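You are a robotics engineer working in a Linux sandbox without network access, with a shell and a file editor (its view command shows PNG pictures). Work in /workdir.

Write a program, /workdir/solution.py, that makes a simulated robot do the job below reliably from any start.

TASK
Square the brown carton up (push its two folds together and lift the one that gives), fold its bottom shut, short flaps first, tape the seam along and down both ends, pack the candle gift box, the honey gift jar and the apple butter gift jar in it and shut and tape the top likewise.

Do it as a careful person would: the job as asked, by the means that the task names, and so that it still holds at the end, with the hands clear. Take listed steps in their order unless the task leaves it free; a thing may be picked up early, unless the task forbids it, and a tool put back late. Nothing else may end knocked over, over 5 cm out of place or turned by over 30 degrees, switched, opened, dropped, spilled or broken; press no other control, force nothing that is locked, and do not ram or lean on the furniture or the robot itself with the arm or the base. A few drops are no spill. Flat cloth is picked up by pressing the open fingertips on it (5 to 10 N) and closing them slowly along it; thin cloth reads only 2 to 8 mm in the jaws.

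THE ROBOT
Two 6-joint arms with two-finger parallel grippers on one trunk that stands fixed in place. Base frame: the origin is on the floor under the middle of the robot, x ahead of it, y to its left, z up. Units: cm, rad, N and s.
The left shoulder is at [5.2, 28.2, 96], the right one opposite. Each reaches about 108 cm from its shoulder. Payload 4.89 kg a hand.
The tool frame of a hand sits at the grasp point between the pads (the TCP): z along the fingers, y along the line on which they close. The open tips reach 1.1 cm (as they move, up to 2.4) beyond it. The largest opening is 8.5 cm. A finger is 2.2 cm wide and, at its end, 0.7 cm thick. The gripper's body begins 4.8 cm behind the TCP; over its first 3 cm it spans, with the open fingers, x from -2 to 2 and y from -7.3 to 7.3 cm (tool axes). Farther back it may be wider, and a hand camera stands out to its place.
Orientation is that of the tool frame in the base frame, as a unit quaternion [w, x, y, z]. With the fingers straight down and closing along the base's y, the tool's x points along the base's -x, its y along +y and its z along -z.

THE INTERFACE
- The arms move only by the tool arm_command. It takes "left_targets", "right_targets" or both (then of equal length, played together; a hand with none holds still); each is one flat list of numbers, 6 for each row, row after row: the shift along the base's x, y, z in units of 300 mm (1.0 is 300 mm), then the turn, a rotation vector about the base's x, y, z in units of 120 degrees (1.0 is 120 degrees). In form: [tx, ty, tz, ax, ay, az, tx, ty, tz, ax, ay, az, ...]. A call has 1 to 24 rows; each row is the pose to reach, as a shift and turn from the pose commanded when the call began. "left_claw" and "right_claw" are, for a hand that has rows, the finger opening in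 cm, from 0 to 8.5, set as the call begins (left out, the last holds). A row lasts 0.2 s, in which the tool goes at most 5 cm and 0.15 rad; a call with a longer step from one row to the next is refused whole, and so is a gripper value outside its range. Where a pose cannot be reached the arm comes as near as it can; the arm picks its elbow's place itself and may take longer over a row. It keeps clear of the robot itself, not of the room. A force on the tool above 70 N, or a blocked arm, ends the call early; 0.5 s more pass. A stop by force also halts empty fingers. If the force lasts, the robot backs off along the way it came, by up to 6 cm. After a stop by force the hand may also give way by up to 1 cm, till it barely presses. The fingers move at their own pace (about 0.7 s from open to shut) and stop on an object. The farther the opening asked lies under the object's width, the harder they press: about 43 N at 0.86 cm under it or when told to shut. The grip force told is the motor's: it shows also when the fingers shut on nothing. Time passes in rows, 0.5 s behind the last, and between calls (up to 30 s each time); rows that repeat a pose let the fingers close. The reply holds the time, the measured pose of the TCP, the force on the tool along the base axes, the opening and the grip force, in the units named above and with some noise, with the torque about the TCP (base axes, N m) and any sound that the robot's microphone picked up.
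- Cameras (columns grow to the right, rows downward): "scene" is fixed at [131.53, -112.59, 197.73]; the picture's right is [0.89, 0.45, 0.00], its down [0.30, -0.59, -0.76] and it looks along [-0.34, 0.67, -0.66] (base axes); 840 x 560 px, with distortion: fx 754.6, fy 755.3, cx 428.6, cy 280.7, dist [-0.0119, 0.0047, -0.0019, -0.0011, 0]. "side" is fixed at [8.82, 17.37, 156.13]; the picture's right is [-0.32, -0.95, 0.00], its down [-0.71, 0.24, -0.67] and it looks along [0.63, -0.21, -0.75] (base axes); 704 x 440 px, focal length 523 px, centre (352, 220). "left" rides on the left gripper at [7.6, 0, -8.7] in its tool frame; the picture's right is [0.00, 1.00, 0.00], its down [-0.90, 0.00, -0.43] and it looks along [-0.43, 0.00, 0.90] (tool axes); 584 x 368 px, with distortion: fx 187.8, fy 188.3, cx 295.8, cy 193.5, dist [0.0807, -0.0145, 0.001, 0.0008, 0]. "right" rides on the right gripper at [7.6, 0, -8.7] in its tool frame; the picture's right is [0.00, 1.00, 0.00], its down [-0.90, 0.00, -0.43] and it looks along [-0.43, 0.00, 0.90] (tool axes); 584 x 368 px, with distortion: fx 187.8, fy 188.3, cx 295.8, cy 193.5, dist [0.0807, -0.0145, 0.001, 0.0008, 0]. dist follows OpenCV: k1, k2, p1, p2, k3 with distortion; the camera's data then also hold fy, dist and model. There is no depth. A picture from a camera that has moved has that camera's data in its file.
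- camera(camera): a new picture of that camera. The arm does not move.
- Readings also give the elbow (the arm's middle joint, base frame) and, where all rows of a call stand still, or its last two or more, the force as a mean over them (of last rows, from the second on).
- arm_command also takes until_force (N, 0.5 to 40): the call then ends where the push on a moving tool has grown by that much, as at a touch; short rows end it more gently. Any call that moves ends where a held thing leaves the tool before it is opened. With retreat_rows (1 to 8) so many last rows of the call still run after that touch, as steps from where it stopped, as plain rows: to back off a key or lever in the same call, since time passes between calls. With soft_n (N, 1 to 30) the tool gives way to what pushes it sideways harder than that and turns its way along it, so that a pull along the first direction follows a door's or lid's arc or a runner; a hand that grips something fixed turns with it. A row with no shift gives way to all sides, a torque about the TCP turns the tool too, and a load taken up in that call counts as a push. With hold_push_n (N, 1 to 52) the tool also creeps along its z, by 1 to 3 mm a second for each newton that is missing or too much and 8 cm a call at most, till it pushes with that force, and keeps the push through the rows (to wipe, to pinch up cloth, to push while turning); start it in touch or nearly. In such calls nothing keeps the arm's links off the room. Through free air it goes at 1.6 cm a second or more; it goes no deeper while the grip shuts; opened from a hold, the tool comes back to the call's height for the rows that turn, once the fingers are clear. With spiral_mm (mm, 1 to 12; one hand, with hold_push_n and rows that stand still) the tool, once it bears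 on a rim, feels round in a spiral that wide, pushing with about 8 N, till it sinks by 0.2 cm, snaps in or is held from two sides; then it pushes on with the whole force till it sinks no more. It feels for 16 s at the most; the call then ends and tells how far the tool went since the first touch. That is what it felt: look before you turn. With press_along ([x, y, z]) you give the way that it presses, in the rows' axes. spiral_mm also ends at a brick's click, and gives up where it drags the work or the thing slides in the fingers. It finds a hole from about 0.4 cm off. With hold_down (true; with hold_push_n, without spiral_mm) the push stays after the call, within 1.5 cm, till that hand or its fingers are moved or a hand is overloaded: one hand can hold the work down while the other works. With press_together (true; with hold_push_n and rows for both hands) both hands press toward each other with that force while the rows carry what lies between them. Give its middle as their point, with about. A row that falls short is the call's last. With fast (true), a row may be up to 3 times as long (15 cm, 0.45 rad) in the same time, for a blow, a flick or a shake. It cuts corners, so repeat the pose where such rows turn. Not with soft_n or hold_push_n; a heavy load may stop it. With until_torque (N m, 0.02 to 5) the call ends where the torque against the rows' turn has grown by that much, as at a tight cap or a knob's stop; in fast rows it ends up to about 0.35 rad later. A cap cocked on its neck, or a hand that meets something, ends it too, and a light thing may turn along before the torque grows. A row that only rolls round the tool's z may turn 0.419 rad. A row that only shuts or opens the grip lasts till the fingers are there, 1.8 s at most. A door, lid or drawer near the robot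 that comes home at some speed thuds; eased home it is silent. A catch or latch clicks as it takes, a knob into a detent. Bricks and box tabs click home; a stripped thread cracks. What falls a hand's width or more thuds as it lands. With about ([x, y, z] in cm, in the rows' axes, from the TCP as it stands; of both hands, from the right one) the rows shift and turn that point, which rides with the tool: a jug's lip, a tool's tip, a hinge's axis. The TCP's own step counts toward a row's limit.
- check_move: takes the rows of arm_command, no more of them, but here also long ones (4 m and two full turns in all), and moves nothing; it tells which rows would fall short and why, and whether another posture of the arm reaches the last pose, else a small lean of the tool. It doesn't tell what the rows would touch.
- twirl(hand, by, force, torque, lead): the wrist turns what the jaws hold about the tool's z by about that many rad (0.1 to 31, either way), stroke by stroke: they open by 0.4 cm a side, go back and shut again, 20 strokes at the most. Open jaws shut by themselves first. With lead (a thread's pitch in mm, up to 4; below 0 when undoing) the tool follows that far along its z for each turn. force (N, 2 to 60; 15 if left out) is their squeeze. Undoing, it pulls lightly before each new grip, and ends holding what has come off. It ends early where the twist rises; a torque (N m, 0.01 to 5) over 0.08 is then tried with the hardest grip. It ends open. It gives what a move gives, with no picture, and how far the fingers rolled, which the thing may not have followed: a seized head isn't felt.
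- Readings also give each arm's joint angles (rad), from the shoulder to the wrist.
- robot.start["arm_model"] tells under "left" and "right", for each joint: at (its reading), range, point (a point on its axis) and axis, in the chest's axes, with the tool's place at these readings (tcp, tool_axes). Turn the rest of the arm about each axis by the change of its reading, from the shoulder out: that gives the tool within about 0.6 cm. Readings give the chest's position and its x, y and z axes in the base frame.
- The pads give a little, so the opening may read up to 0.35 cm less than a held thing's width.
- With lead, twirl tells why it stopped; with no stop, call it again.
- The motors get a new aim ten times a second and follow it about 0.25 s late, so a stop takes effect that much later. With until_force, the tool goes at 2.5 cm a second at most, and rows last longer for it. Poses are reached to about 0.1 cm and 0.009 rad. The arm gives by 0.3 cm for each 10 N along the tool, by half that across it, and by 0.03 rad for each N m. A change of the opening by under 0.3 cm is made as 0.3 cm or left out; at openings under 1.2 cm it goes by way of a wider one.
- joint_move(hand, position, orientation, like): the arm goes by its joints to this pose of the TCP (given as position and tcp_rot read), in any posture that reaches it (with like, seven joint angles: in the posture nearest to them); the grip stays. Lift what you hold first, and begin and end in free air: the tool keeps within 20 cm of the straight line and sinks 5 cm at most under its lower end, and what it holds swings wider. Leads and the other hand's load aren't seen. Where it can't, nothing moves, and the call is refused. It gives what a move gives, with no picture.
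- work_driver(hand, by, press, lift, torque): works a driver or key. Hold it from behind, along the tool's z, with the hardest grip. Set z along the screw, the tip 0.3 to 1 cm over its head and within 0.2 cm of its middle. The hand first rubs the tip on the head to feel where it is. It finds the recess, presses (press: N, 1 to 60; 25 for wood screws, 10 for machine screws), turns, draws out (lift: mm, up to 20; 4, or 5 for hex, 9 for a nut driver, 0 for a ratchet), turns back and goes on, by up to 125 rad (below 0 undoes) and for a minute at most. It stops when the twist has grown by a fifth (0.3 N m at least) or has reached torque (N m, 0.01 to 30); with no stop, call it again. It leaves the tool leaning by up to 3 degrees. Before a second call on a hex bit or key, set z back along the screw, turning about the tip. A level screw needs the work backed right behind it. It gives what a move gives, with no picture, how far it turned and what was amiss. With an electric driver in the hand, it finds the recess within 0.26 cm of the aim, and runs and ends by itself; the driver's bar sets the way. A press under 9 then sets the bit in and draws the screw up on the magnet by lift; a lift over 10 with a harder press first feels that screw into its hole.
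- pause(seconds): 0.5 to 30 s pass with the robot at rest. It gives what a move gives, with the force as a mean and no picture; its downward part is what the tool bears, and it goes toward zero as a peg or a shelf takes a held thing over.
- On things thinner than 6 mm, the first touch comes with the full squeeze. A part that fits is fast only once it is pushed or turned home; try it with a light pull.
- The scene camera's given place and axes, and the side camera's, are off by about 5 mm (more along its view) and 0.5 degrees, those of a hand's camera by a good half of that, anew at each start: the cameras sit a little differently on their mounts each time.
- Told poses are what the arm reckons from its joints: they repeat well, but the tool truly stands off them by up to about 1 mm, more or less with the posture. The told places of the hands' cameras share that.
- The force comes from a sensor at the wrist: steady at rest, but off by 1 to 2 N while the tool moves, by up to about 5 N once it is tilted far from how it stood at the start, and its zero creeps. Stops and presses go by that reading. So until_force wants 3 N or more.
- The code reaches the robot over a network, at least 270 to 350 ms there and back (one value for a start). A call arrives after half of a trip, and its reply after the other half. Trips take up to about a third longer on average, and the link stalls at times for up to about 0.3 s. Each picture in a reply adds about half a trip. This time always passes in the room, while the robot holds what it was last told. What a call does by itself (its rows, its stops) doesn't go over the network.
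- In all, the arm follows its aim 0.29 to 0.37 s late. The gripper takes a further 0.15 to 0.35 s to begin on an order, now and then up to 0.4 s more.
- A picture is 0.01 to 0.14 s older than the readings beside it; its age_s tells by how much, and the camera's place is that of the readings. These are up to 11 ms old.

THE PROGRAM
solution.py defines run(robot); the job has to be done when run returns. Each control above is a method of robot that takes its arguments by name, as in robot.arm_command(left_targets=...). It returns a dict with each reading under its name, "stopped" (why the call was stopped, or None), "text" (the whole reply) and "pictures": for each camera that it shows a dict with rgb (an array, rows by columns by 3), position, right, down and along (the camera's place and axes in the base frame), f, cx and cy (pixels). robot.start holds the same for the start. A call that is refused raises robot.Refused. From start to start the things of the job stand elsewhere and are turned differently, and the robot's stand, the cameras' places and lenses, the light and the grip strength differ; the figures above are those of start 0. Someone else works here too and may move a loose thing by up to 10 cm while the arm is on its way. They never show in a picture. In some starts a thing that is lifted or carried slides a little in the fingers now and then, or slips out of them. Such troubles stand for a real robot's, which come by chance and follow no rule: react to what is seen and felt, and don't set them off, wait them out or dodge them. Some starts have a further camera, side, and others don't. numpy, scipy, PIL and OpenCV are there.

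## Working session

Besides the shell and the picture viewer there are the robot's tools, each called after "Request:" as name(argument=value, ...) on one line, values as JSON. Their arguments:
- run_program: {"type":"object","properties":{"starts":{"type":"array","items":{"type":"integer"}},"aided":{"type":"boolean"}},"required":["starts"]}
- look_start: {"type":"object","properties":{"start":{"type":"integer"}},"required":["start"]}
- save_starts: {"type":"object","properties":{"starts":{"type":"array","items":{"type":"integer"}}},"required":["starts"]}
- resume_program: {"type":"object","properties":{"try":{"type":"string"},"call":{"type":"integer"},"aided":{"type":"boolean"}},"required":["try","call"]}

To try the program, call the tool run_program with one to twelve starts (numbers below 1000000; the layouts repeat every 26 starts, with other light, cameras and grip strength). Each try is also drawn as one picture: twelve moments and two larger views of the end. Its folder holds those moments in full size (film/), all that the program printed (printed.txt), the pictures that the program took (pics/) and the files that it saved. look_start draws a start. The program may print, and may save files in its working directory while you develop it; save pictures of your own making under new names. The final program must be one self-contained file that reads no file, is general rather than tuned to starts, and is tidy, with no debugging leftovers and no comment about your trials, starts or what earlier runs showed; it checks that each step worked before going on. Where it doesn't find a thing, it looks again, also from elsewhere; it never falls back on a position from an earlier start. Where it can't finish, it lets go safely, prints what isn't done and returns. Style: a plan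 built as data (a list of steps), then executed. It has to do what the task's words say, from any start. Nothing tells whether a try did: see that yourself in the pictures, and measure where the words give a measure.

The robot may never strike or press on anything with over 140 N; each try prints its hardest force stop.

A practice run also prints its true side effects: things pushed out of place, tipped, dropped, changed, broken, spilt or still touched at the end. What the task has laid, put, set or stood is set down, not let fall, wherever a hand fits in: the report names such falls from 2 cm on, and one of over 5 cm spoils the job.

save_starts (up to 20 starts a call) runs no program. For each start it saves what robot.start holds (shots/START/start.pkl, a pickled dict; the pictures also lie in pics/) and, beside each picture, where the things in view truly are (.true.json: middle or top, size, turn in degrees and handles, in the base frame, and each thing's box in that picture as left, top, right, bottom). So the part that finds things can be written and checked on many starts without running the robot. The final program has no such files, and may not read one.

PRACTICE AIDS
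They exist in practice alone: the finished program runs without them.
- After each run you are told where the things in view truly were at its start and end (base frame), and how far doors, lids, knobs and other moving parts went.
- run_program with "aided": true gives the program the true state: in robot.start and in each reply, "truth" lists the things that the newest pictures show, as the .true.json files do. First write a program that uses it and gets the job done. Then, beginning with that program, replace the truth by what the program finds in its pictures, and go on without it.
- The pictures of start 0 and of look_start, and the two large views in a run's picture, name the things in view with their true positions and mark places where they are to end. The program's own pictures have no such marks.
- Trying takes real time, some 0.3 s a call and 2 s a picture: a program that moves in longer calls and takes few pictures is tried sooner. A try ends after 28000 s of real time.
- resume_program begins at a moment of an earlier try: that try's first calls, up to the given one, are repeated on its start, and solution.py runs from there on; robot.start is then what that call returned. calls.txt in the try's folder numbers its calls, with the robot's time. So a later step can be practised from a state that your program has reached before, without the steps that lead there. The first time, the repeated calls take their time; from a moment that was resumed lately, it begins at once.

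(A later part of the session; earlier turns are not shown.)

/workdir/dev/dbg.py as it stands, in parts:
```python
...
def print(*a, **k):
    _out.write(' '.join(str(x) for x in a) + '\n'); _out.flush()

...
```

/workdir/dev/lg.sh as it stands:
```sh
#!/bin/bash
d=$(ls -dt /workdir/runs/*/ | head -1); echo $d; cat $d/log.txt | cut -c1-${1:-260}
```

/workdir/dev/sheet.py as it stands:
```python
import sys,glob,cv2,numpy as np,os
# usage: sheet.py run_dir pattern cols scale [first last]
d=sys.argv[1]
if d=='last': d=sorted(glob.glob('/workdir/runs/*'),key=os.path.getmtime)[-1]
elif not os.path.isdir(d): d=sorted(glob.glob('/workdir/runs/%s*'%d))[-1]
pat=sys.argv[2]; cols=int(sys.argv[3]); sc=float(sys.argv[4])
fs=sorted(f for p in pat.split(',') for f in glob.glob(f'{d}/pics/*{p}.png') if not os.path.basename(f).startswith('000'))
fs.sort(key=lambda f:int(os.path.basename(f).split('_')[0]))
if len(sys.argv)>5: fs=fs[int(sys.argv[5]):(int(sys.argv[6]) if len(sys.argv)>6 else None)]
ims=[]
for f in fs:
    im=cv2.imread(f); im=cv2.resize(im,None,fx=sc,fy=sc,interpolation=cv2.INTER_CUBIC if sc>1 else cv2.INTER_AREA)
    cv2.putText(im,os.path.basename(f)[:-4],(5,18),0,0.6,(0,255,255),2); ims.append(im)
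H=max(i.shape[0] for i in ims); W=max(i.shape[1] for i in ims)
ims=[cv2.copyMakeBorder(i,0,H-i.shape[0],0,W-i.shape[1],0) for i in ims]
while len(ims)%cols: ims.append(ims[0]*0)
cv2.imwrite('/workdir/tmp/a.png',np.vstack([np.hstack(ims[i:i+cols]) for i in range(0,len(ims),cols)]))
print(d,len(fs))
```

Request:
run_program(starts=[18], aided=true)

```text
start 18: the program ran to its end; ended at 81 s after 23 calls; force stops 0; side effects: none; picture: runs/012_start18/film.png
truly, at the start (base frame, cm): brown carton middle [72.0, -9.8, 74.2], turned -39.0 degrees; candle gift box middle [52.3, 15.0, 75.6], turned 80.0 degrees; brown carton inside top [68.8, -13.6, 81.8], turned -39.0 degrees; honey gift jar middle [37.5, 8.6, 77.0], turned 74.0 degrees; apple butter gift jar middle [46.7, 2.0, 77.0], turned -151.0 degrees; brown carton left bottom flap middle [63.6, -14.5, 74.8], turned to 0.0 degrees (shut 90.0, open 0.0); brown carton front bottom flap middle [66.0, -17.0, 74.2], turned to 0.0 degrees (shut 90.0, open 0.0); brown carton left top flap middle [75.0, -0.6, 74.8], turned to 0.0 degrees (shut 90.0, open 0.0); brown carton back bottom flap middle [77.6, -26.5, 75.1], turned to 0.0 degrees (shut 90.0, open 0.0); brown carton front top flap middle [77.9, -2.5, 74.2], turned to 0.0 degrees (shut 90.0, open 0.0); brown carton left wall middle [69.3, -7.5, 74.8], turned to 2.0 degrees (shut 90.0, open 0.0); brown carton right bottom flap middle [80.6, -28.5, 74.4], turned to -0.0 degrees (shut 90.0, open 0.0); leaflet middle [102.3, 16.4, 87.3], turned -49.0 degrees
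truly, at the end (base frame, cm): brown carton middle [69.5, -8.1, 74.2], turned -39.0 degrees; candle gift box middle [52.3, 15.0, 75.6], turned 80.0 degrees; brown carton inside top [66.4, -11.9, 81.8], turned -39.0 degrees; honey gift jar middle [37.5, 8.6, 77.0], turned 74.0 degrees; apple butter gift jar middle [46.7, 2.0, 77.0], turned -151.0 degrees; brown carton right wall middle [78.4, -15.3, 81.9], turned to 88.1 degrees (shut 90.0, open 0.0); brown carton right top flap middle [84.1, -8.3, 81.8], turned to -0.0 degrees (shut 90.0, open 0.0); brown carton right bottom flap middle [72.7, -22.3, 81.8], turned to -0.0 degrees (shut 90.0, open 0.0); brown carton left wall middle [61.0, -1.2, 81.9], turned to 88.1 degrees (shut 90.0, open 0.0); brown carton left top flap middle [66.7, 5.8, 81.9], turned to -0.0 degrees (shut 90.0, open 0.0); brown carton left bottom flap middle [55.4, -8.2, 81.9], turned to -0.0 degrees (shut 90.0, open 0.0); brown carton back wall middle [69.9, -8.4, 89.5], turned to 91.9 degrees (shut 90.0, open 0.0); brown carton back top flap middle [75.8, -1.1, 89.5], turned to 0.0 degrees (shut 90.0, open 0.0); brown carton back bottom flap middle [64.0, -15.7, 89.5], turned to 0.0 degrees (shut 90.0, open 0.0); red tape gun middle [107.5, -30.2, 76.9], turned 43.0 degrees; brown carton front top flap middle [75.4, -0.8, 74.2], turned to 0.0 degrees (shut 90.0, open 0.0)
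truly, parts that move: brown carton left bottom flap turns from 90 (shut) to 0 (open) degrees: 0 at the start, 0 to 0 on the way, -0 at the end; brown carton front bottom flap turns from 90 (shut) to 0 (open) degrees: 0 at the start, 0 to 0 on the way, 0 at the end; brown carton left top flap turns from 90 (shut) to 0 (open) degrees: 0 at the start, 0 to 0 on the way, -0 at the end; brown carton back bottom flap turns from 90 (shut) to 0 (open) degrees: 0 at the start, 0 to 0 on the way, 0 at the end; brown carton front top flap turns from 90 (shut) to 0 (open) degrees: 0 at the start, 0 to 0 on the way, 0 at the end; brown carton left wall turns from 90 (shut) to 0 (open) degrees: 2 at the start, 2 to 133.3 on the way, 88.1 at the end; brown carton right bottom flap turns from 90 (shut) to 0 (open) degrees: -0 at the start, -0 to -0 on the way, -0 at the end; brown carton right wall turns from 90 (shut) to 0 (open) degrees: 2 at the start, 2 to 133.3 on the way, 88.1 at the end
```

```bash
cd /workdir/dev; ./lg.sh; python3 sheet.py last scene 3 0.7
```

```text
/workdir/runs/012_start18/
met t=14.8 STOP  row 12 (right hand): the force on the tool changed  | l p -13.1 -0.0 2.1 e0.2 F -0.1 0.6 0.2 w5.0 | r p 26.1 -0.0 2.2 e0.0 F 0.8 -0.0 -0.4 w5.0
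4.0 t=17.5  | l p -12.0 0.0 2.1 e1.3 F -40.1 1.0 12.2 w5.0 | r p 27.0 -0.2 2.7 e1.7 F 41.5 1.0 0.8 w5.0
60.4 t=24.6  | l p -12.3 -0.0 2.1 e0.2 F -2.0 -0.9 0.1 w5.0 | r p 19.9 0.0 13.8 e0.1 F 3.5 0.8 -0.4 w5.0
   T  wall 60.4 bot 0 -0 0 0 top 0 -0 0 0 c [71.2, -9.3, 74.2] -39.0 0 
59.1 t=27.9  | l p -13.8 0.0 2.5 e0.2 F -1.2 -0.2 -2.6 w5.0 | r p 19.9 0.0 13.7 e0.1 F 3.1 0.6 -0.2 w5.0
   T  wall 59.1 bot 0 -0 0 0 top 0 -0 0 0 c [70.5, -8.8, 75.0] -39.0 2 
   ik right [ 0.14  0.83  1.08  2.03  1.7  -2.32] 11.6
   ik right [ 0.25  0.74  1.31  2.32  1.92 -2.26] 16.8
   ik right [ 0.4   0.74  1.5   2.69  2.24 -2.22] 22.0
   ik right [ 0.47  0.8   1.55  2.88  2.41 -2.24] 23.4
   ik right [ 0.53  0.82  1.59  2.88  2.44 -2.16] 24.5
107.4 t=32.5  | l p -13.8 0.0 2.5 e0.2 F 0.5 -0.1 -2.9 w5.0 | r p 7.7 0.0 16.1 e0.1 F 1.5 -1.0 2.7 w5.0
   T  wall 107.4 bot 0 -0 0 0 top 0 -0 0 0 c [70.6, -8.9, 74.9] -39.0 4 
110.1 t=36.1  | l p -27.8 -0.0 14.5 e0.1 F 2.3 -0.1 -1.4 w5.0 | r p 5.7 0.1 15.5 e0.1 F 1.5 -1.9 1.9 w5.0
   T  wall 110.1 bot -0 -0 0 0 top -0 -0 0 0 c [70.3, -8.7, 74.2] -39.0 0 
133.3 t=38.9  | l p -27.8 -0.0 14.5 e0.1 F 2.3 -0.0 -1.4 w5.0 | r p 0.7 -0.0 12.2 e0.1 F 1.4 -2.0 1.2 w5.0
   T  wall 133.3 bot -0 -0 0 0 top -0 -0 0 0 c [70.1, -8.6, 74.2] -39.0 0 
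106.8 t=42.4  | l p -27.7 -0.0 14.5 e0.1 F 2.2 -0.2 -1.6 w5.0 | r p 6.3 -0.0 15.6 e0.0 F 0.4 -1.6 1.2 w5.0
132.5 t=45.4  | l p -27.8 -0.0 14.5 e0.1 F 2.4 0.1 -1.5 w5.0 | r p 0.7 0.0 12.2 e0.1 F 0.4 -1.8 1.1 w5.0
   T  wall 132.5 bot -0 -0 0 0 top -0 -0 0 0 c [69.8, -8.3, 74.2] -39.0 0 
 t=56.3  | l p -27.8 -0.0 14.5 e0.1 F 2.2 0.2 -1.4 w5.0 | r p 0.7 0.0 12.2 e0.0 F 0.6 -2.0 0.8 w5.0
106.2 t=59.3  | l p -27.8 -0.0 14.5 e0.1 F 2.2 -0.0 -1.4 w5.0 | r p 6.2 -0.0 15.6 e0.1 F 0.1 -2.1 0.7 w5.0
131.5 t=62.2  | l p -27.8 -0.0 14.5 e0.1 F 2.4 0.1 -1.5 w5.0 | r p 0.7 0.0 12.2 e0.0 F 1.0 -1.7 1.7 w5.0
   T  wall 131.5 bot -0 -0 0 0 top -0 -0 0 0 c [69.6, -8.1, 74.2] -39.0 0 
105.4 t=65.2  | l p -27.8 -0.0 14.5 e0.1 F 2.2 -0.0 -1.4 w5.0 | r p 6.2 -0.1 15.7 e0.1 F 0.4 -1.2 0.9 w5.0
88.1 t=70.2  | l p -27.7 -0.0 14.5 e0.1 F 2.3 0.2 -1.4 w5.0 | r p 20.1 -0.0 13.8 e0.0 F -0.6 -0.5 -0.5 w5.0
   T  wall 88.1 bot -0 -0 0? 0 top -0 -0 0 0 c [69.5, -8.1, 74.2] -39.0 0 
   T  wall 88.1 bot -0 -0 0? 0 top -0 -0 0 0 c [69.5, -8.1, 74.2] -39.0 0 
/workdir/runs/012_start18 2
```

```bash
cd /workdir/dev; ls -la; cat geo.py kin.py
```

```text
total 64
drwxr-xr-x 2 agent agent 4096 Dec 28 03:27 .
drwxr-xr-x 8 agent agent 4096 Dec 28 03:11 ..
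-rw-r--r-- 1 agent agent 1290 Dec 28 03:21 dbg.py
-rw-r--r-- 1 agent agent  653 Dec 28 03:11 e1.py
-rw-r--r-- 1 agent agent   47 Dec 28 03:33 e2.py
-rw-r--r-- 1 agent agent  224 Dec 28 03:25 e3.py
-rw-r--r-- 1 agent agent 2250 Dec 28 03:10 geo.py
-rw-r--r-- 1 agent agent 1357 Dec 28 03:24 gunlist.py
-rw-r--r-- 1 agent agent 1064 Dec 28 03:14 kin.py
-rwxr-xr-x 1 agent agent   96 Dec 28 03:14 lg.sh
-rwxr-xr-x 1 agent agent   83 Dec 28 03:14 mk.sh
-rw-r--r-- 1 agent agent  622 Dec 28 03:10 ortho_all.py
-rw-r--r-- 1 agent agent 4079 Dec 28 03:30 rig.py
-rw-r--r-- 1 agent agent 1119 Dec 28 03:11 sheet.py
-rw-r--r-- 1 agent agent 2689 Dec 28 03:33 st.py
import math
import numpy as np
import cv2
from scipy.spatial.transform import Rotation as Rot

def V(*a): return np.array(a, float)
def unit(v):
    v = np.asarray(v, float); return v / np.linalg.norm(v)
def rotv(v): return Rot.from_rotvec(np.asarray(v, float)).as_matrix()
def logr(R): return Rot.from_matrix(R).as_rotvec()
def quat_mat(q): return Rot.from_quat([q[1], q[2], q[3], q[0]]).as_matrix()
def mat_quat(R):
    x, y, z, w = Rot.from_matrix(R).as_quat(); return [w, x, y, z]
def frame(z, y=None, x=None):
    z = unit(z)
    if y is not None:
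        y = unit(y - z * np.dot(y, z)); return np.column_stack([np.cross(y, z), y, z])
    x = unit(x - z * np.dot(x, z)); return np.column_stack([x, np.cross(z, x), z])

class Cam:
    def __init__(s, p):
        s.rgb = p.get('rgb')
        s.pos = np.array(p['position'], float)
        s.R = np.array([p['right'], p['down'], p['along']], float)
        s.K = np.array([[p['f'], 0, p['cx']], [0, p.get('fy', p['f']), p['cy']], [0, 0, 1]], float)
        s.dist = np.array(p.get('dist', [0] * 5), float)
    def project(s, P):
        P = np.atleast_2d(P); c = (P - s.pos) @ s.R.T
        x, y = c[:, 0] / c[:, 2], c[:, 1] / c[:, 2]
        k1, k2, p1, p2, k3 = s.dist; r = x * x + y * y
        g = 1 + k1 * r + k2 * r * r + k3 * r ** 3
        xd = x * g + 2 * p1 * x * y + p2 * (r + 2 * x * x); yd = y * g + p1 * (r + 2 * y * y) + 2 * p2 * x * y
        return np.column_stack([s.K[0, 0] * xd + s.K[0, 2], s.K[1, 1] * yd + s.K[1, 2]])
    def rays(s, uv):
        uv = np.asarray(uv, float).reshape(-1, 1, 2)
        n = cv2.undistortPoints(uv, s.K, s.dist).reshape(-1, 2)
        return np.column_stack([n, np.ones(len(n))]) @ s.R
    def on_plane(s, uv, z):
        d = s.rays(uv); return s.pos + d * ((z - s.pos[2]) / d[:, 2])[:, None]
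    def ortho(s, x0, x1, y0, y1, z, res):
        X, Y = np.meshgrid(np.arange(x0, x1, res), np.arange(y1, y0, -res))
        P = np.column_stack([X.ravel(), Y.ravel(), np.full(X.size, z)])
        uv = s.project(P).astype(np.float32)
        c = (P - s.pos) @ s.R.T
        uv[(c[:, 2] < 0.1) | (np.hypot(c[:, 0], c[:, 1]) > 2.0 * c[:, 2])] = -100
        return cv2.remap(s.rgb, uv[:, 0].reshape(X.shape), uv[:, 1].reshape(X.shape), cv2.INTER_LINEAR)
UP = V(0, 0, 1)
LIMITS = np.array([[-2.967, 2.967], [-1.658, 1.955], [0.035, 2.862], [-1.152, 4.765], [-2.967, 2.967], [-3.054, 3.054]])
MIRROR = np.diag([1.0, -1.0, 1.0])

def ik(h, p, R, wrist=1):
    if h == 'left': p, R = MIRROR @ p, MIRROR @ R @ MIRROR
    x, z = R[:, 0], R[:, 2]
    w2 = p - 24.2 * z - V(6, -42, 96)
    r = math.hypot(w2[0], w2[1])
    if r < 14: return None, -99
    q1 = math.atan2(w2[1], w2[0]) - math.asin(13.4 / r)
    e = V(math.cos(q1), math.sin(q1), 0); n = V(-e[1], e[0], 0)
    q5 = wrist * math.acos(np.clip(z @ n, -1, 1))
    psi = math.atan2(-wrist * (z @ e), -wrist * z[2])
    m = e * math.cos(psi) - UP * math.sin(psi)
    q6 = math.atan2(np.cross(-m, x) @ z, -m @ x)
    a, b = w2 @ e - 10 * (m @ e), w2[2] - 10 * m[2]
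    d = math.hypot(a, b)
    q3 = math.acos(np.clip((d * d - 42.5 ** 2 - 39.2 ** 2) / (2 * 42.5 * 39.2), -1, 1))
    q2 = math.atan2(a, b) - math.atan2(39.2 * math.sin(q3), 42.5 + 39.2 * math.cos(q3))
    q4 = (q2 + q3 - psi + 1.33) % (2 * math.pi) - 1.33
    return V(q1, q2, q3, q4, q5, q6), 81.7 - d
```

```bash
cd /workdir/dev; cat rig.py dbg.py st.py mk.sh lg.sh sheet.py; ls /workdir/runs
```

```text
HANDS = ('left', 'right')

def between(a, b, step=4.0, turn=0.13):
    d = b[0] - a[0]; w = logr(b[1] @ a[1].T)
    n = max(1, math.ceil(np.linalg.norm(d) / step - 1e-6), math.ceil(np.linalg.norm(w) / turn - 1e-6))
    return [(a[0] + d * k / n, rotv(w * k / n) @ a[1]) for k in range(1, n + 1)]

class Rig:
    def __init__(s, robot):
        s.robot = robot; s.r = robot.start; s.truth = {}; s.axes = np.eye(3); s.origin = V(0, 0, 0)
        s.note(robot.start)
        s.cmd = {h: s.pose(h) for h in HANDS}
    def note(s, r):
        if 'left_position' in r: s.r = r
        t = r.get('truth')
        if t:
            for k in (t['things'] if isinstance(t, dict) else t): s.truth[k['name']] = k
        return r
    def pose(s, h): return V(*s.r[h + '_position']), quat_mat(s.r[h + '_tcp_rot'])
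    def force(s, h): return V(*s.r[h + '_contact_force'])
    def sync(s, h): s.cmd[h] = s.pose(h)
    def show(s, tag='', hands=HANDS):
        r = s.r
        print(tag, 't=%.1f' % r['t'], 'STOP ' + str(r['stopped'])[10:62] if r.get('stopped') else '', *[
            '| %s p %.1f %.1f %.1f e%.1f F %.1f %.1f %.1f w%.1f' % (h[0], *(s.axes.T @ (s.pose(h)[0] - s.origin)), np.linalg.norm(s.cmd[h][0] - s.pose(h)[0]),
             *(s.axes.T @ s.force(h)), r[h + '_grip_width']) for h in hands])
    def rows(s, paths, claws=None, **kw):
        n = max(len(p) for p in paths.values())
        paths = {h: list(p) + [p[-1]] * (n - len(p)) for h, p in paths.items()}
        for i in range(0, n, 24):
            args = dict(kw)
            for h, p in paths.items():
                p0, R0 = s.cmd[h]
                args[h + '_targets'] = [float(x) for q, R in p[i:i + 24] for x in (*((q - p0) / 30), *(logr(R @ R0.T) / (2 * math.pi / 3)))]
                if claws and h in claws and i == 0: args[h + '_claw'] = claws[h]
            r = s.note(s.robot.arm_command(**args))
            for h, p in paths.items(): s.cmd[h] = p[i:i + 24][-1]
            extra = [l for l in r['text'].split('\n') if not l.startswith(('t:', 'left_', 'right_', 'chest', 'stopped in')) and 'joints allow' not in l]
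            if extra: print('   !!', extra)
            if r['stopped'] or 'soft_n' in kw or 'hold_push_n' in kw:
                for h in paths: s.sync(h)
            if r['stopped']: break
        return r
    def go(s, h, *poses, step=4.0, turn=0.13, claw=None, **kw):
        path = []; a = s.cmd[h]
        for b in poses:
            b = (V(*b[0]), a[1] if b[1] is None else b[1])
            path += between(a, b, step, turn); a = b
        return s.rows({h: path}, None if claw is None else {h: claw}, **kw)
    def both(s, left, right, step=4.0, turn=0.13, claws=None, **kw):
        paths = {'left': [], 'right': []}; a = dict(s.cmd)
        for b in zip(left, right):
            b = {h: (V(*x[0]), a[h][1] if x[1] is None else x[1]) for h, x in zip(HANDS, b)}
            n = max(len(between(a[h], b[h], step, turn)) for h in HANDS)
            for h in HANDS:
                d = b[h][0] - a[h][0]; w = logr(b[h][1] @ a[h][1].T)
                paths[h] += [(a[h][0] + d * k / n, rotv(w * k / n) @ a[h][1]) for k in range(1, n + 1)]
            a = b
        return s.rows(paths, claws, **kw)
    def shift(s, h, d, **kw): return s.go(h, (s.cmd[h][0] + V(*d), None), **kw)
    def claw(s, h, w, n=1): return s.rows({h: [s.cmd[h]] * n}, {h: w})
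    def jump(s, h, p, R, like=None):
        kw = {} if like is None else {'like': [float(x) for x in like]}
        r = s.note(s.robot.joint_move(hand=h, position=[float(x) for x in p], orientation=[float(x) for x in mat_quat(R)], **kw))
        s.sync(h); return r
    def look(s, name):
        return Cam(s.note(s.robot.camera(camera=name))['pictures'][name])
    def aim(s, h, eye, at, right):
        along = unit(V(*at) - V(*eye)); right = unit(V(*right) - along * np.dot(right, along))
        C = np.column_stack([right, np.cross(along, right), along])
        T = np.column_stack([[0, 1, 0], unit([-0.9032, 0, -0.4292]), unit([-0.4292, 0, 0.9032])])
        R = C @ T.T
        return V(*eye) - R @ V(7.6, 0, -8.7), R
def tr(g, tag=''):
    T = g.truth; r = g.r.get('truth') or []
    now = {t['name'] for t in r}
    def a(n):
        n = 'brown carton ' + n
        return ('%.0f' % T[n]['now'] + ('' if n in now else '?')) if n in T else '-'
    c = T.get('brown carton', {})
    print('   T', tag, 'wall', T['brown carton right wall' if 'brown carton right wall' in now else 'brown carton left wall']['now'], 'bot', *[a(s + ' bottom flap') for s in ('left', 'right', 'front', 'back')],
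          'top', *[a(s + ' top flap') for s in ('left', 'right', 'front', 'back')], 'c', c.get('centre'), c.get('yaw'), c.get('tilt'), '' if 'brown carton' in now else '?')
def pq(g, h, p, R):
    q, m = ik(h, V(*p), R); print('   ik', h, np.round(q, 2), round(m, 1))
import sys, io
_out = open('log.txt', 'w')
def print(*a, **k):
    _out.write(' '.join(str(x) for x in a) + '\n'); _out.flush()

def wall(g):
    for t in g.r.get('truth') or []:
        if t['name'] in ('brown carton right wall', 'brown carton left wall'): return t['now']
def cframe(g):
    c = g.truth['brown carton']; yaw = math.radians(c['yaw']); O = V(*c['centre'][:2], 74)
    u = V(math.cos(yaw), math.sin(yaw), 0); v = np.cross(UP, u)
    g.origin = O; g.axes = np.column_stack([u, v, UP]); return O, u, v
def rad(d): return math.radians(d)
def tip_reach(w): return float(np.interp(w, [0, 3, 5, 7, 8.5], [2.4, 2.3, 2.05, 1.6, 1.1]))
def fold_pose(O, u, th, pen=0.0, depth=1.5, lean=0):
    t = rad(th); l = rad(lean); v = np.cross(UP, u)
    R = rotv(-v * l) @ frame(-UP, x=u)
    n = u * math.cos(l) + UP * math.sin(l)
    c = O + u * (11 + 15 * math.cos(t)) + UP * (0.35 + 15 * math.sin(t))
    c = c + n * (0.35 * max(math.cos(l - t + math.pi / 2), math.sin(l)) - pen)
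    return c - R @ V(-1.1, 0, 2.05 - depth), R
def square1(g):
    O, u, v = cframe(g)
    R0 = frame(-UP, x=-u); R1 = frame(-UP, x=u)
    pL = O + u * -13.0 + UP * 3.2; pR = O + u * 28.3 + UP * 3.2
    g.both([(pL + UP * 8, R0), (pL, R0)], [(pR + UP * 8, R1), (pR, R1)], claws={'left': 5, 'right': 5})
    for h in HANDS:
        g.shift(h, (0, 0, -3), step=0.3, until_force=4); g.shift(h, (0, 0, 0.05))
    g.shift('right', -u * 4, step=0.25, until_force=8); g.show('met')
    pl, pr = g.pose('left')[0], g.pose('right')[0]
    O = pl + u * 12.1; O[2] = 74; g.origin = O
    g.both([(pl + u * 1.4, R0)], [(pr - u * 1.65, R1)], step=0.2); g.show(wall(g))
    L = []; Rr = []
    for th, pen, depth, lp in ((5, 1.65, 1.0, 1.4), (10, 1.6, 1.0, 1.4), (20, 1.0, 1.0, 0.8), (30, 0.5, 1.3, 0.4), (45, 0.3, 1.6, 0.2), (60, 0.1, 1.6, 0.0)):
        L.append((pl + u * lp, R0)); Rr.append(fold_pose(O, u, th, pen, depth))
    g.both(L, Rr, step=0.6); g.show(wall(g)); tr(g)
    b = rad(38); RL = rotv(-v * b) @ R0
    pl2 = O + u * -11.5 + UP * (0.25 + 2.2 * math.sin(b)) - RL @ V(-1.1, 0, 2.05)
    g.go('left', (pl - u * 0.5, R0), (pl2 - u * 0.5, RL), (pl2, RL), step=1, turn=0.08); g.show(wall(g)); tr(g)
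    lean = lambda th: float(np.interp(th, [60, 85, 105, 115, 135], [0, 25, 45, 55, 55]))
    for a in (70, 85, 105, 115, 135): pq(g, 'right', *fold_pose(O, u, a, 0, 1.6, lean(a)))
    g.go('right', *[fold_pose(O, u, a, 0.1, 1.6, lean(a)) for a in range(65, 106, 5)], step=1.3); g.show(wall(g)); tr(g)
    g.look('scene')
    g.both([(pl2 - u * 6 + UP * 3, RL), (pl2 - u * 14 + UP * 12, RL)], [fold_pose(O, u, a, 0.2, 1.6, lean(a)) for a in (108, 112)], step=2); g.show(wall(g)); tr(g)
    for k, hold in enumerate((0, 10, 0)):
        g.go('right', *[fold_pose(O, u, a, 0.2, 1.6, lean(a)) for a in range(115, 136, 5)], step=1.0); g.show(wall(g)); tr(g)
        if k == 0: g.look('scene')
        if hold: g.note(g.robot.pause(seconds=hold)); g.show()
        g.go('right', *[fold_pose(O, u, a, 0.2, 1.6, lean(a)) for a in range(130, 109, -5)], step=1.0); g.show(wall(g))
    g.go('right', *[fold_pose(O, u, a, 0.0 if a > 95 else -0.2, 1.6, lean(a)) for a in range(105, 59, -5)], step=1.3); g.show(wall(g)); tr(g)
    g.note(g.robot.pause(seconds=10)); tr(g)
#!/bin/bash
cd /workdir/dev; cat geo.py kin.py rig.py dbg.py "$@" > ../solution.py
#!/bin/bash
d=$(ls -dt /workdir/runs/*/ | head -1); echo $d; cat $d/log.txt | cut -c1-${1:-260}
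import sys,glob,cv2,numpy as np,os
# usage: sheet.py run_dir pattern cols scale [first last]
d=sys.argv[1]
if d=='last': d=sorted(glob.glob('/workdir/runs/*'),key=os.path.getmtime)[-1]
elif not os.path.isdir(d): d=sorted(glob.glob('/workdir/runs/%s*'%d))[-1]
pat=sys.argv[2]; cols=int(sys.argv[3]); sc=float(sys.argv[4])
fs=sorted(f for p in pat.split(',') for f in glob.glob(f'{d}/pics/*{p}.png') if not os.path.basename(f).startswith('000'))
fs.sort(key=lambda f:int(os.path.basename(f).split('_')[0]))
if len(sys.argv)>5: fs=fs[int(sys.argv[5]):(int(sys.argv[6]) if len(sys.argv)>6 else None)]
ims=[]
for f in fs:
    im=cv2.imread(f); im=cv2.resize(im,None,fx=sc,fy=sc,interpolation=cv2.INTER_CUBIC if sc>1 else cv2.INTER_AREA)
    cv2.putText(im,os.path.basename(f)[:-4],(5,18),0,0.6,(0,255,255),2); ims.append(im)
H=max(i.shape[0] for i in ims); W=max(i.shape[1] for i in ims)
ims=[cv2.copyMakeBorder(i,0,H-i.shape[0],0,W-i.shape[1],0) for i in ims]
while len(ims)%cols: ims.append(ims[0]*0)
cv2.imwrite('/workdir/tmp/a.png',np.vstack([np.hstack(ims[i:i+cols]) for i in range(0,len(ims),cols)]))
print(d,len(fs))
003_start4
004_start4
005_start0
006_start18
007_start18
008_start18
009_start19
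009_start9
010_start18
011_start18
012_start18
```

View /workdir/start0/pics/000_scene.png

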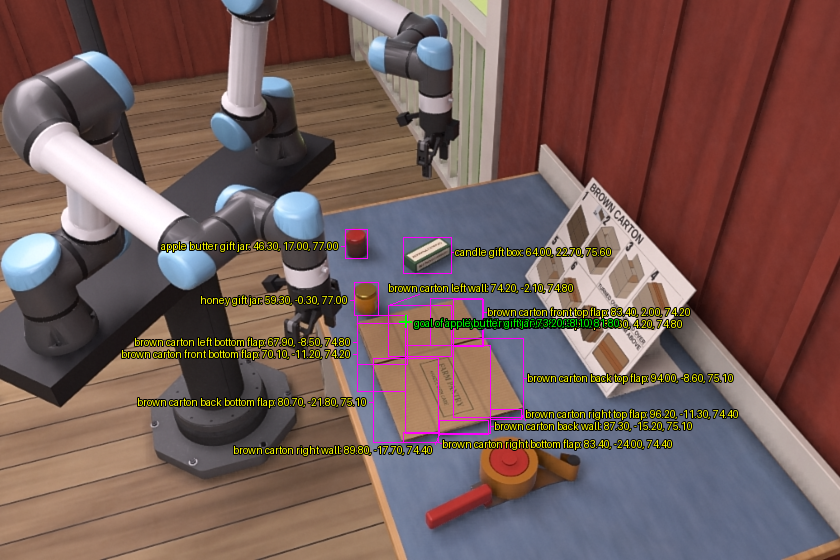

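```bash
cd /workdir/runs/012_start18; ls . film pics; cat calls.txt | cut -c1-150; cat log.txt | cut -c1-220; cat ../../dev/e2.py ../../dev/e3.py; python3 -c "
import json,glob
f=sorted(glob.glob('/workdir/shots/18/pics/*scene*.true.json'))[0]
print(open(f).read()[:5000])"
```

```text
.:
calls.txt
film
film.png
log.txt
pics
printed.txt
solution.py

film:
00_0s.png
01_5s.png
02_18s.png
03_23s.png
04_32s.png
05_33s.png
06_39s.png
07_45s.png
08_56s.png
09_62s.png
10_81s.png
11_81s.png

pics:
000_left.json
000_left.png
000_right.json
000_right.png
000_scene.json
000_scene.png
000_side.json
000_side.png
017_scene.json
017_scene.png
021_scene.json
021_scene.png
1 5.1 s arm_command
2 7.1 s arm_command
3 8.3 s arm_command
4 10.3 s arm_command
5 11.6 s arm_command
6 14.8 s arm_command
7 17.5 s arm_command
8 23.3 s arm_command
9 24.6 s arm_command
10 27.9 s arm_command
11 32.5 s arm_command
12 32.8 s camera
13 36.1 s arm_command
14 38.9 s arm_command
15 39.2 s camera
16 42.4 s arm_command
17 45.4 s arm_command
18 56.3 s pause
19 59.3 s arm_command
20 62.2 s arm_command
21 65.2 s arm_command
22 70.2 s arm_command
23 81.0 s pause
met t=14.8 STOP  row 12 (right hand): the force on the tool changed  | l p -13.1 -0.0 2.1 e0.2 F -0.1 0.6 0.2 w5.0 | r p 26.1 -0.0 2.2 e0.0 F 0.8 -0.0 -0.4 w5.0
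4.0 t=17.5  | l p -12.0 0.0 2.1 e1.3 F -40.1 1.0 12.2 w5.0 | r p 27.0 -0.2 2.7 e1.7 F 41.5 1.0 0.8 w5.0
60.4 t=24.6  | l p -12.3 -0.0 2.1 e0.2 F -2.0 -0.9 0.1 w5.0 | r p 19.9 0.0 13.8 e0.1 F 3.5 0.8 -0.4 w5.0
   T  wall 60.4 bot 0 -0 0 0 top 0 -0 0 0 c [71.2, -9.3, 74.2] -39.0 0 
59.1 t=27.9  | l p -13.8 0.0 2.5 e0.2 F -1.2 -0.2 -2.6 w5.0 | r p 19.9 0.0 13.7 e0.1 F 3.1 0.6 -0.2 w5.0
   T  wall 59.1 bot 0 -0 0 0 top 0 -0 0 0 c [70.5, -8.8, 75.0] -39.0 2 
   ik right [ 0.14  0.83  1.08  2.03  1.7  -2.32] 11.6
   ik right [ 0.25  0.74  1.31  2.32  1.92 -2.26] 16.8
   ik right [ 0.4   0.74  1.5   2.69  2.24 -2.22] 22.0
   ik right [ 0.47  0.8   1.55  2.88  2.41 -2.24] 23.4
   ik right [ 0.53  0.82  1.59  2.88  2.44 -2.16] 24.5
107.4 t=32.5  | l p -13.8 0.0 2.5 e0.2 F 0.5 -0.1 -2.9 w5.0 | r p 7.7 0.0 16.1 e0.1 F 1.5 -1.0 2.7 w5.0
   T  wall 107.4 bot 0 -0 0 0 top 0 -0 0 0 c [70.6, -8.9, 74.9] -39.0 4 
110.1 t=36.1  | l p -27.8 -0.0 14.5 e0.1 F 2.3 -0.1 -1.4 w5.0 | r p 5.7 0.1 15.5 e0.1 F 1.5 -1.9 1.9 w5.0
   T  wall 110.1 bot -0 -0 0 0 top -0 -0 0 0 c [70.3, -8.7, 74.2] -39.0 0 
133.3 t=38.9  | l p -27.8 -0.0 14.5 e0.1 F 2.3 -0.0 -1.4 w5.0 | r p 0.7 -0.0 12.2 e0.1 F 1.4 -2.0 1.2 w5.0
   T  wall 133.3 bot -0 -0 0 0 top -0 -0 0 0 c [70.1, -8.6, 74.2] -39.0 0 
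106.8 t=42.4  | l p -27.7 -0.0 14.5 e0.1 F 2.2 -0.2 -1.6 w5.0 | r p 6.3 -0.0 15.6 e0.0 F 0.4 -1.6 1.2 w5.0
132.5 t=45.4  | l p -27.8 -0.0 14.5 e0.1 F 2.4 0.1 -1.5 w5.0 | r p 0.7 0.0 12.2 e0.1 F 0.4 -1.8 1.1 w5.0
   T  wall 132.5 bot -0 -0 0 0 top -0 -0 0 0 c [69.8, -8.3, 74.2] -39.0 0 
 t=56.3  | l p -27.8 -0.0 14.5 e0.1 F 2.2 0.2 -1.4 w5.0 | r p 0.7 0.0 12.2 e0.0 F 0.6 -2.0 0.8 w5.0
106.2 t=59.3  | l p -27.8 -0.0 14.5 e0.1 F 2.2 -0.0 -1.4 w5.0 | r p 6.2 -0.0 15.6 e0.1 F 0.1 -2.1 0.7 w5.0
131.5 t=62.2  | l p -27.8 -0.0 14.5 e0.1 F 2.4 0.1 -1.5 w5.0 | r p 0.7 0.0 12.2 e0.0 F 1.0 -1.7 1.7 w5.0
   T  wall 131.5 bot -0 -0 0 0 top -0 -0 0 0 c [69.6, -8.1, 74.2] -39.0 0 
105.4 t=65.2  | l p -27.8 -0.0 14.5 e0.1 F 2.2 -0.0 -1.4 w5.0 | r p 6.2 -0.1 15.7 e0.1 F 0.4 -1.2 0.9 w5.0
88.1 t=70.2  | l p -27.7 -0.0 14.5 e0.1 F 2.3 0.2 -1.4 w5.0 | r p 20.1 -0.0 13.8 e0.0 F -0.6 -0.5 -0.5 w5.0
   T  wall 88.1 bot -0 -0 0? 0 top -0 -0 0 0 c [69.5, -8.1, 74.2] -39.0 0 
   T  wall 88.1 bot -0 -0 0? 0 top -0 -0 0 0 c [69.5, -8.1, 74.2] -39.0 0 
def run(robot):
    g = Rig(robot); square1(g)
def run(robot):
    g = Rig(robot)
    p, R = g.aim('right', (88, -38, 108), (112, -36, 76), (0, 1, 0))
    pq(g, 'right', p, R)
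    g.go('right', (p, R)); g.show()
    g.look('right')
    print(g.truth.get('red tape gun'))
{"time_s": 0.0, "things": [{"name": "brown carton", "centre": [72.0, -9.8, 74.2], "size": [22.0, 11.1, 0.4], "yaw": -39.0, "tilt": 0, "foot_top_z": [74.0, 74.3]}, {"name": "candle gift box", "centre": [52.3, 15.0, 75.6], "size": [12.0, 4.8, 3.2], "yaw": 80.0, "tilt": 0, "foot_top_z": [74.0, 77.2], "box": [366, 208, 414, 260]}, {"name": "brown carton inside", "top": [68.8, -13.6, 81.8], "size": [20.8, 13.8], "yaw": -39.0}, {"name": "honey gift jar", "centre": [37.5, 8.6, 77.0], "size": [5.4, 5.3, 6.0], "yaw": 74.0, "tilt": 0, "foot_top_z": [74.0, 80.0], "box": [300, 215, 326, 253]}, {"name": "apple butter gift jar", "centre": [46.7, 2.0, 77.0], "size": [5.4, 5.3, 6.0], "yaw": -151.0, "tilt": 0, "foot_top_z": [74.0, 80.0], "box": [327, 245, 357, 285]}, {"name": "brown carton left bottom flap", "centre": [63.6, -14.5, 74.8], "handles": [[63.5, -18.3, 74.9]], "moves": "turns", "axis": [0.77, -0.63, 0.03], "pivot": [66.0, -11.5, 74.8], "now": 0.0, "shut_open": [90.0, 0.0], "box": [358, 321, 437, 392]}, {"name": "brown carton front bottom flap", "centre": [66.0, -17.0, 74.2], "handles": [[61.4, -17.1, 74.2]], "moves": "turns", "axis": [-0.77, 0.63, 0.0], "pivot": [68.4, -14.1, 74.2], "now": 0.0, "shut_open": [90.0, 0.0], "box": [357, 340, 435, 425]}, {"name": "brown carton left top flap", "centre": [75.0, -0.6, 74.8], "handles": [[76.8, 1.7, 74.8]], "moves": "turns", "axis": [-0.77, 0.63, -0.03], "pivot": [72.5, -3.5, 74.8], "now": 0.0, "shut_open": [90.0, 0.0], "box": [439, 282, 518, 345]}, {"name": "brown carton back bottom flap", "centre": [77.6, -26.5, 75.1], "handles": [[78.5, -31.1, 75.1]], "moves": "turns", "axis": [0.77, -0.63, 0.0], "pivot": [80.0, -23.6, 75.1], "now": 0.0,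 "shut_open": [90.0, 0.0], "box": [400, 374, 514, 489]}, {"name": "brown carton front top flap", "centre": [77.9, -2.5, 74.2], "handles": [[79.8, -0.2, 74.2]], "moves": "turns", "axis": [0.77, -0.63, 0.0], "pivot": [75.5, -5.5, 74.2], "now": 0.0, "shut_open": [90.0, 0.0], "box": [472, 283, 519, 345]}, {"name": "brown carton left wall", "centre": [69.3, -7.5, 74.8], "moves": "turns", "axis": [-0.63, -0.77, 0.0], "pivot": [75.1, -12.3, 74.9], "now": 2.0, "shut_open": [90.0, 0.0], "box": [392, 297, 486, 372]}, {"name": "brown carton right bottom flap", "centre": [80.6, -28.5, 74.4], "handles": [[76.8, -29.2, 74.4]], "moves": "turns", "axis": [-0.77, 0.63, -0.03], "pivot": [83.0, -25.5, 74.4], "now": -0.0, "shut_open": [90.0, 0.0], "box": [476, 465, 514, 489]}, {"name": "leaflet", "centre": [102.3, 16.4, 87.3], "size": [42.0, 19.3, 26.5], "yaw": -49.0, "tilt": 0, "foot_top_z": [74.0, 100.5], "box": [537, 108, 774, 377]}]}
```

View /workdir/runs/012_start18/film/11_81s.png

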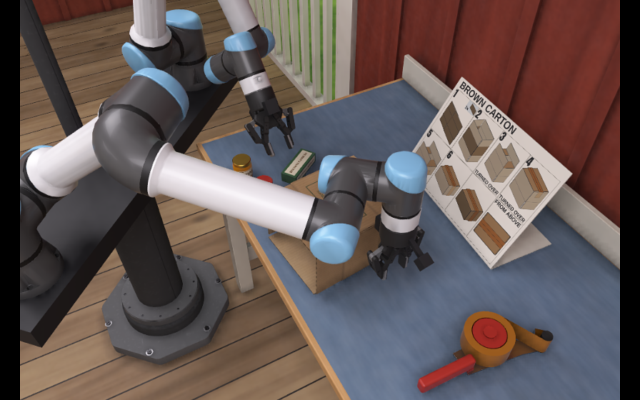

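```bash
cd /workdir; ls tmp; cat runs/012_start18/printed.txt | head -30; python3 - <<'E'
import json,glob
for s in range(26):
    T={}
    for f in glob.glob(f'/workdir/shots/{s}/pics/*.true.json'):
        for t in json.load(open(f))['things']: T[t['name']]=t
    def c(n): 
        return (tuple(round(x) for x in T[n]['centre'][:2]), T[n].get('yaw')) if n in T else None
    print(s,c('brown carton'),'H',c('honey gift jar')[0] if c('honey gift jar') else None,'A',c('apple butter gift jar')[0] if c('apple butter gift jar') else None,'C',c('candle gift box'),'L',c('leaflet'),[k for k in T if 'carton' not in k and 'gift' not in k and k!='leaflet'])
E
```

```text
a.png
m0.png
m12.png
m18.png
m24.png
m6.png
0 ((77, -5), -45.0) H (59, 0) A (46, 17) C ((64, 23), 66.0) L None []
1 ((83, -16), -55.0) H (53, -12) A (56, 10) C ((78, 7), 0.0) L None []
2 ((80, -14), -35.0) H (56, -13) A (65, 0) C ((69, 11), 137.0) L None []
3 None H (62, -10) A (47, 0) C ((68, 12), -175.0) L None []
4 ((38, -50), -88.0) H (48, -29) A (35, -28) C ((46, -13), -161.0) L None []
5 ((74, -10), -44.0) H (70, 32) A (50, 12) C ((67, 16), -161.0) L None []
6 ((79, -7), 62.0) H (61, 7) A (53, 15) C ((60, 24), 75.0) L None []
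7 ((82, -18), -38.0) H (55, 9) A (66, 2) C ((78, 9), 51.0) L None []
8 ((77, -12), -45.0) H (52, -13) A (50, 2) C ((56, 15), 95.0) L None []
9 ((71, -8), -29.0) H (64, 13) A (54, 17) C ((86, 10), -159.0) L None []
10 None H (75, 9) A (52, 3) C ((67, 5), -43.0) L None []
11 ((77, -12), -37.0) H (64, 27) A (50, -5) C ((60, 10), -35.0) L None []
12 ((80, -21), -45.0) H (65, 3) A (44, -3) C ((57, -9), 62.0) L None []
13 ((36, -55), -90.0) H (47, -32) A (39, -28) C ((60, -21), -92.0) L ((87, -64), -82.0) []
14 ((75, -15), 32.0) H (38, 12) A (60, -4) C ((68, 14), 100.0) L None []
15 ((77, 5), -40.0) H (52, 2) A (51, 13) C ((62, 19), 27.0) L None []
16 ((73, -11), 16.0) H (51, -3) A (44, 4) C ((65, 15), 74.0) L None []
17 ((77, -8), -56.0) H (44, 8) A (64, 10) C ((54, 16), -88.0) L None []
18 ((72, -10), -39.0) H (38, 9) A (47, 2) C ((52, 15), 80.0) L ((102, 16), -49.0) []
19 ((74, -11), -8.0) H (62, 6) A (50, 13) C ((66, 27), -51.0) L ((96, 20), -44.0) []
20 ((77, -19), -45.0) H (76, 5) A (64, -1) C ((65, 12), 151.0) L None []
21 ((75, -8), -32.0) H (64, 24) A (52, 9) C ((46, 1), -67.0) L None []
22 ((80, -14), -50.0) H (61, 4) A (51, 5) C ((68, 12), -73.0) L None []
23 ((73, -7), -49.0) H (60, 10) A (39, 20) C ((45, 9), 90.0) L ((93, 19), -45.0) []
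24 ((79, -6), -57.0) H (65, 6) A (52, 14) C ((67, 26), -64.0) L None []
25 ((82, -14), -56.0) H (63, -3) A (66, 7) C ((82, 16), -37.0) L None []
```

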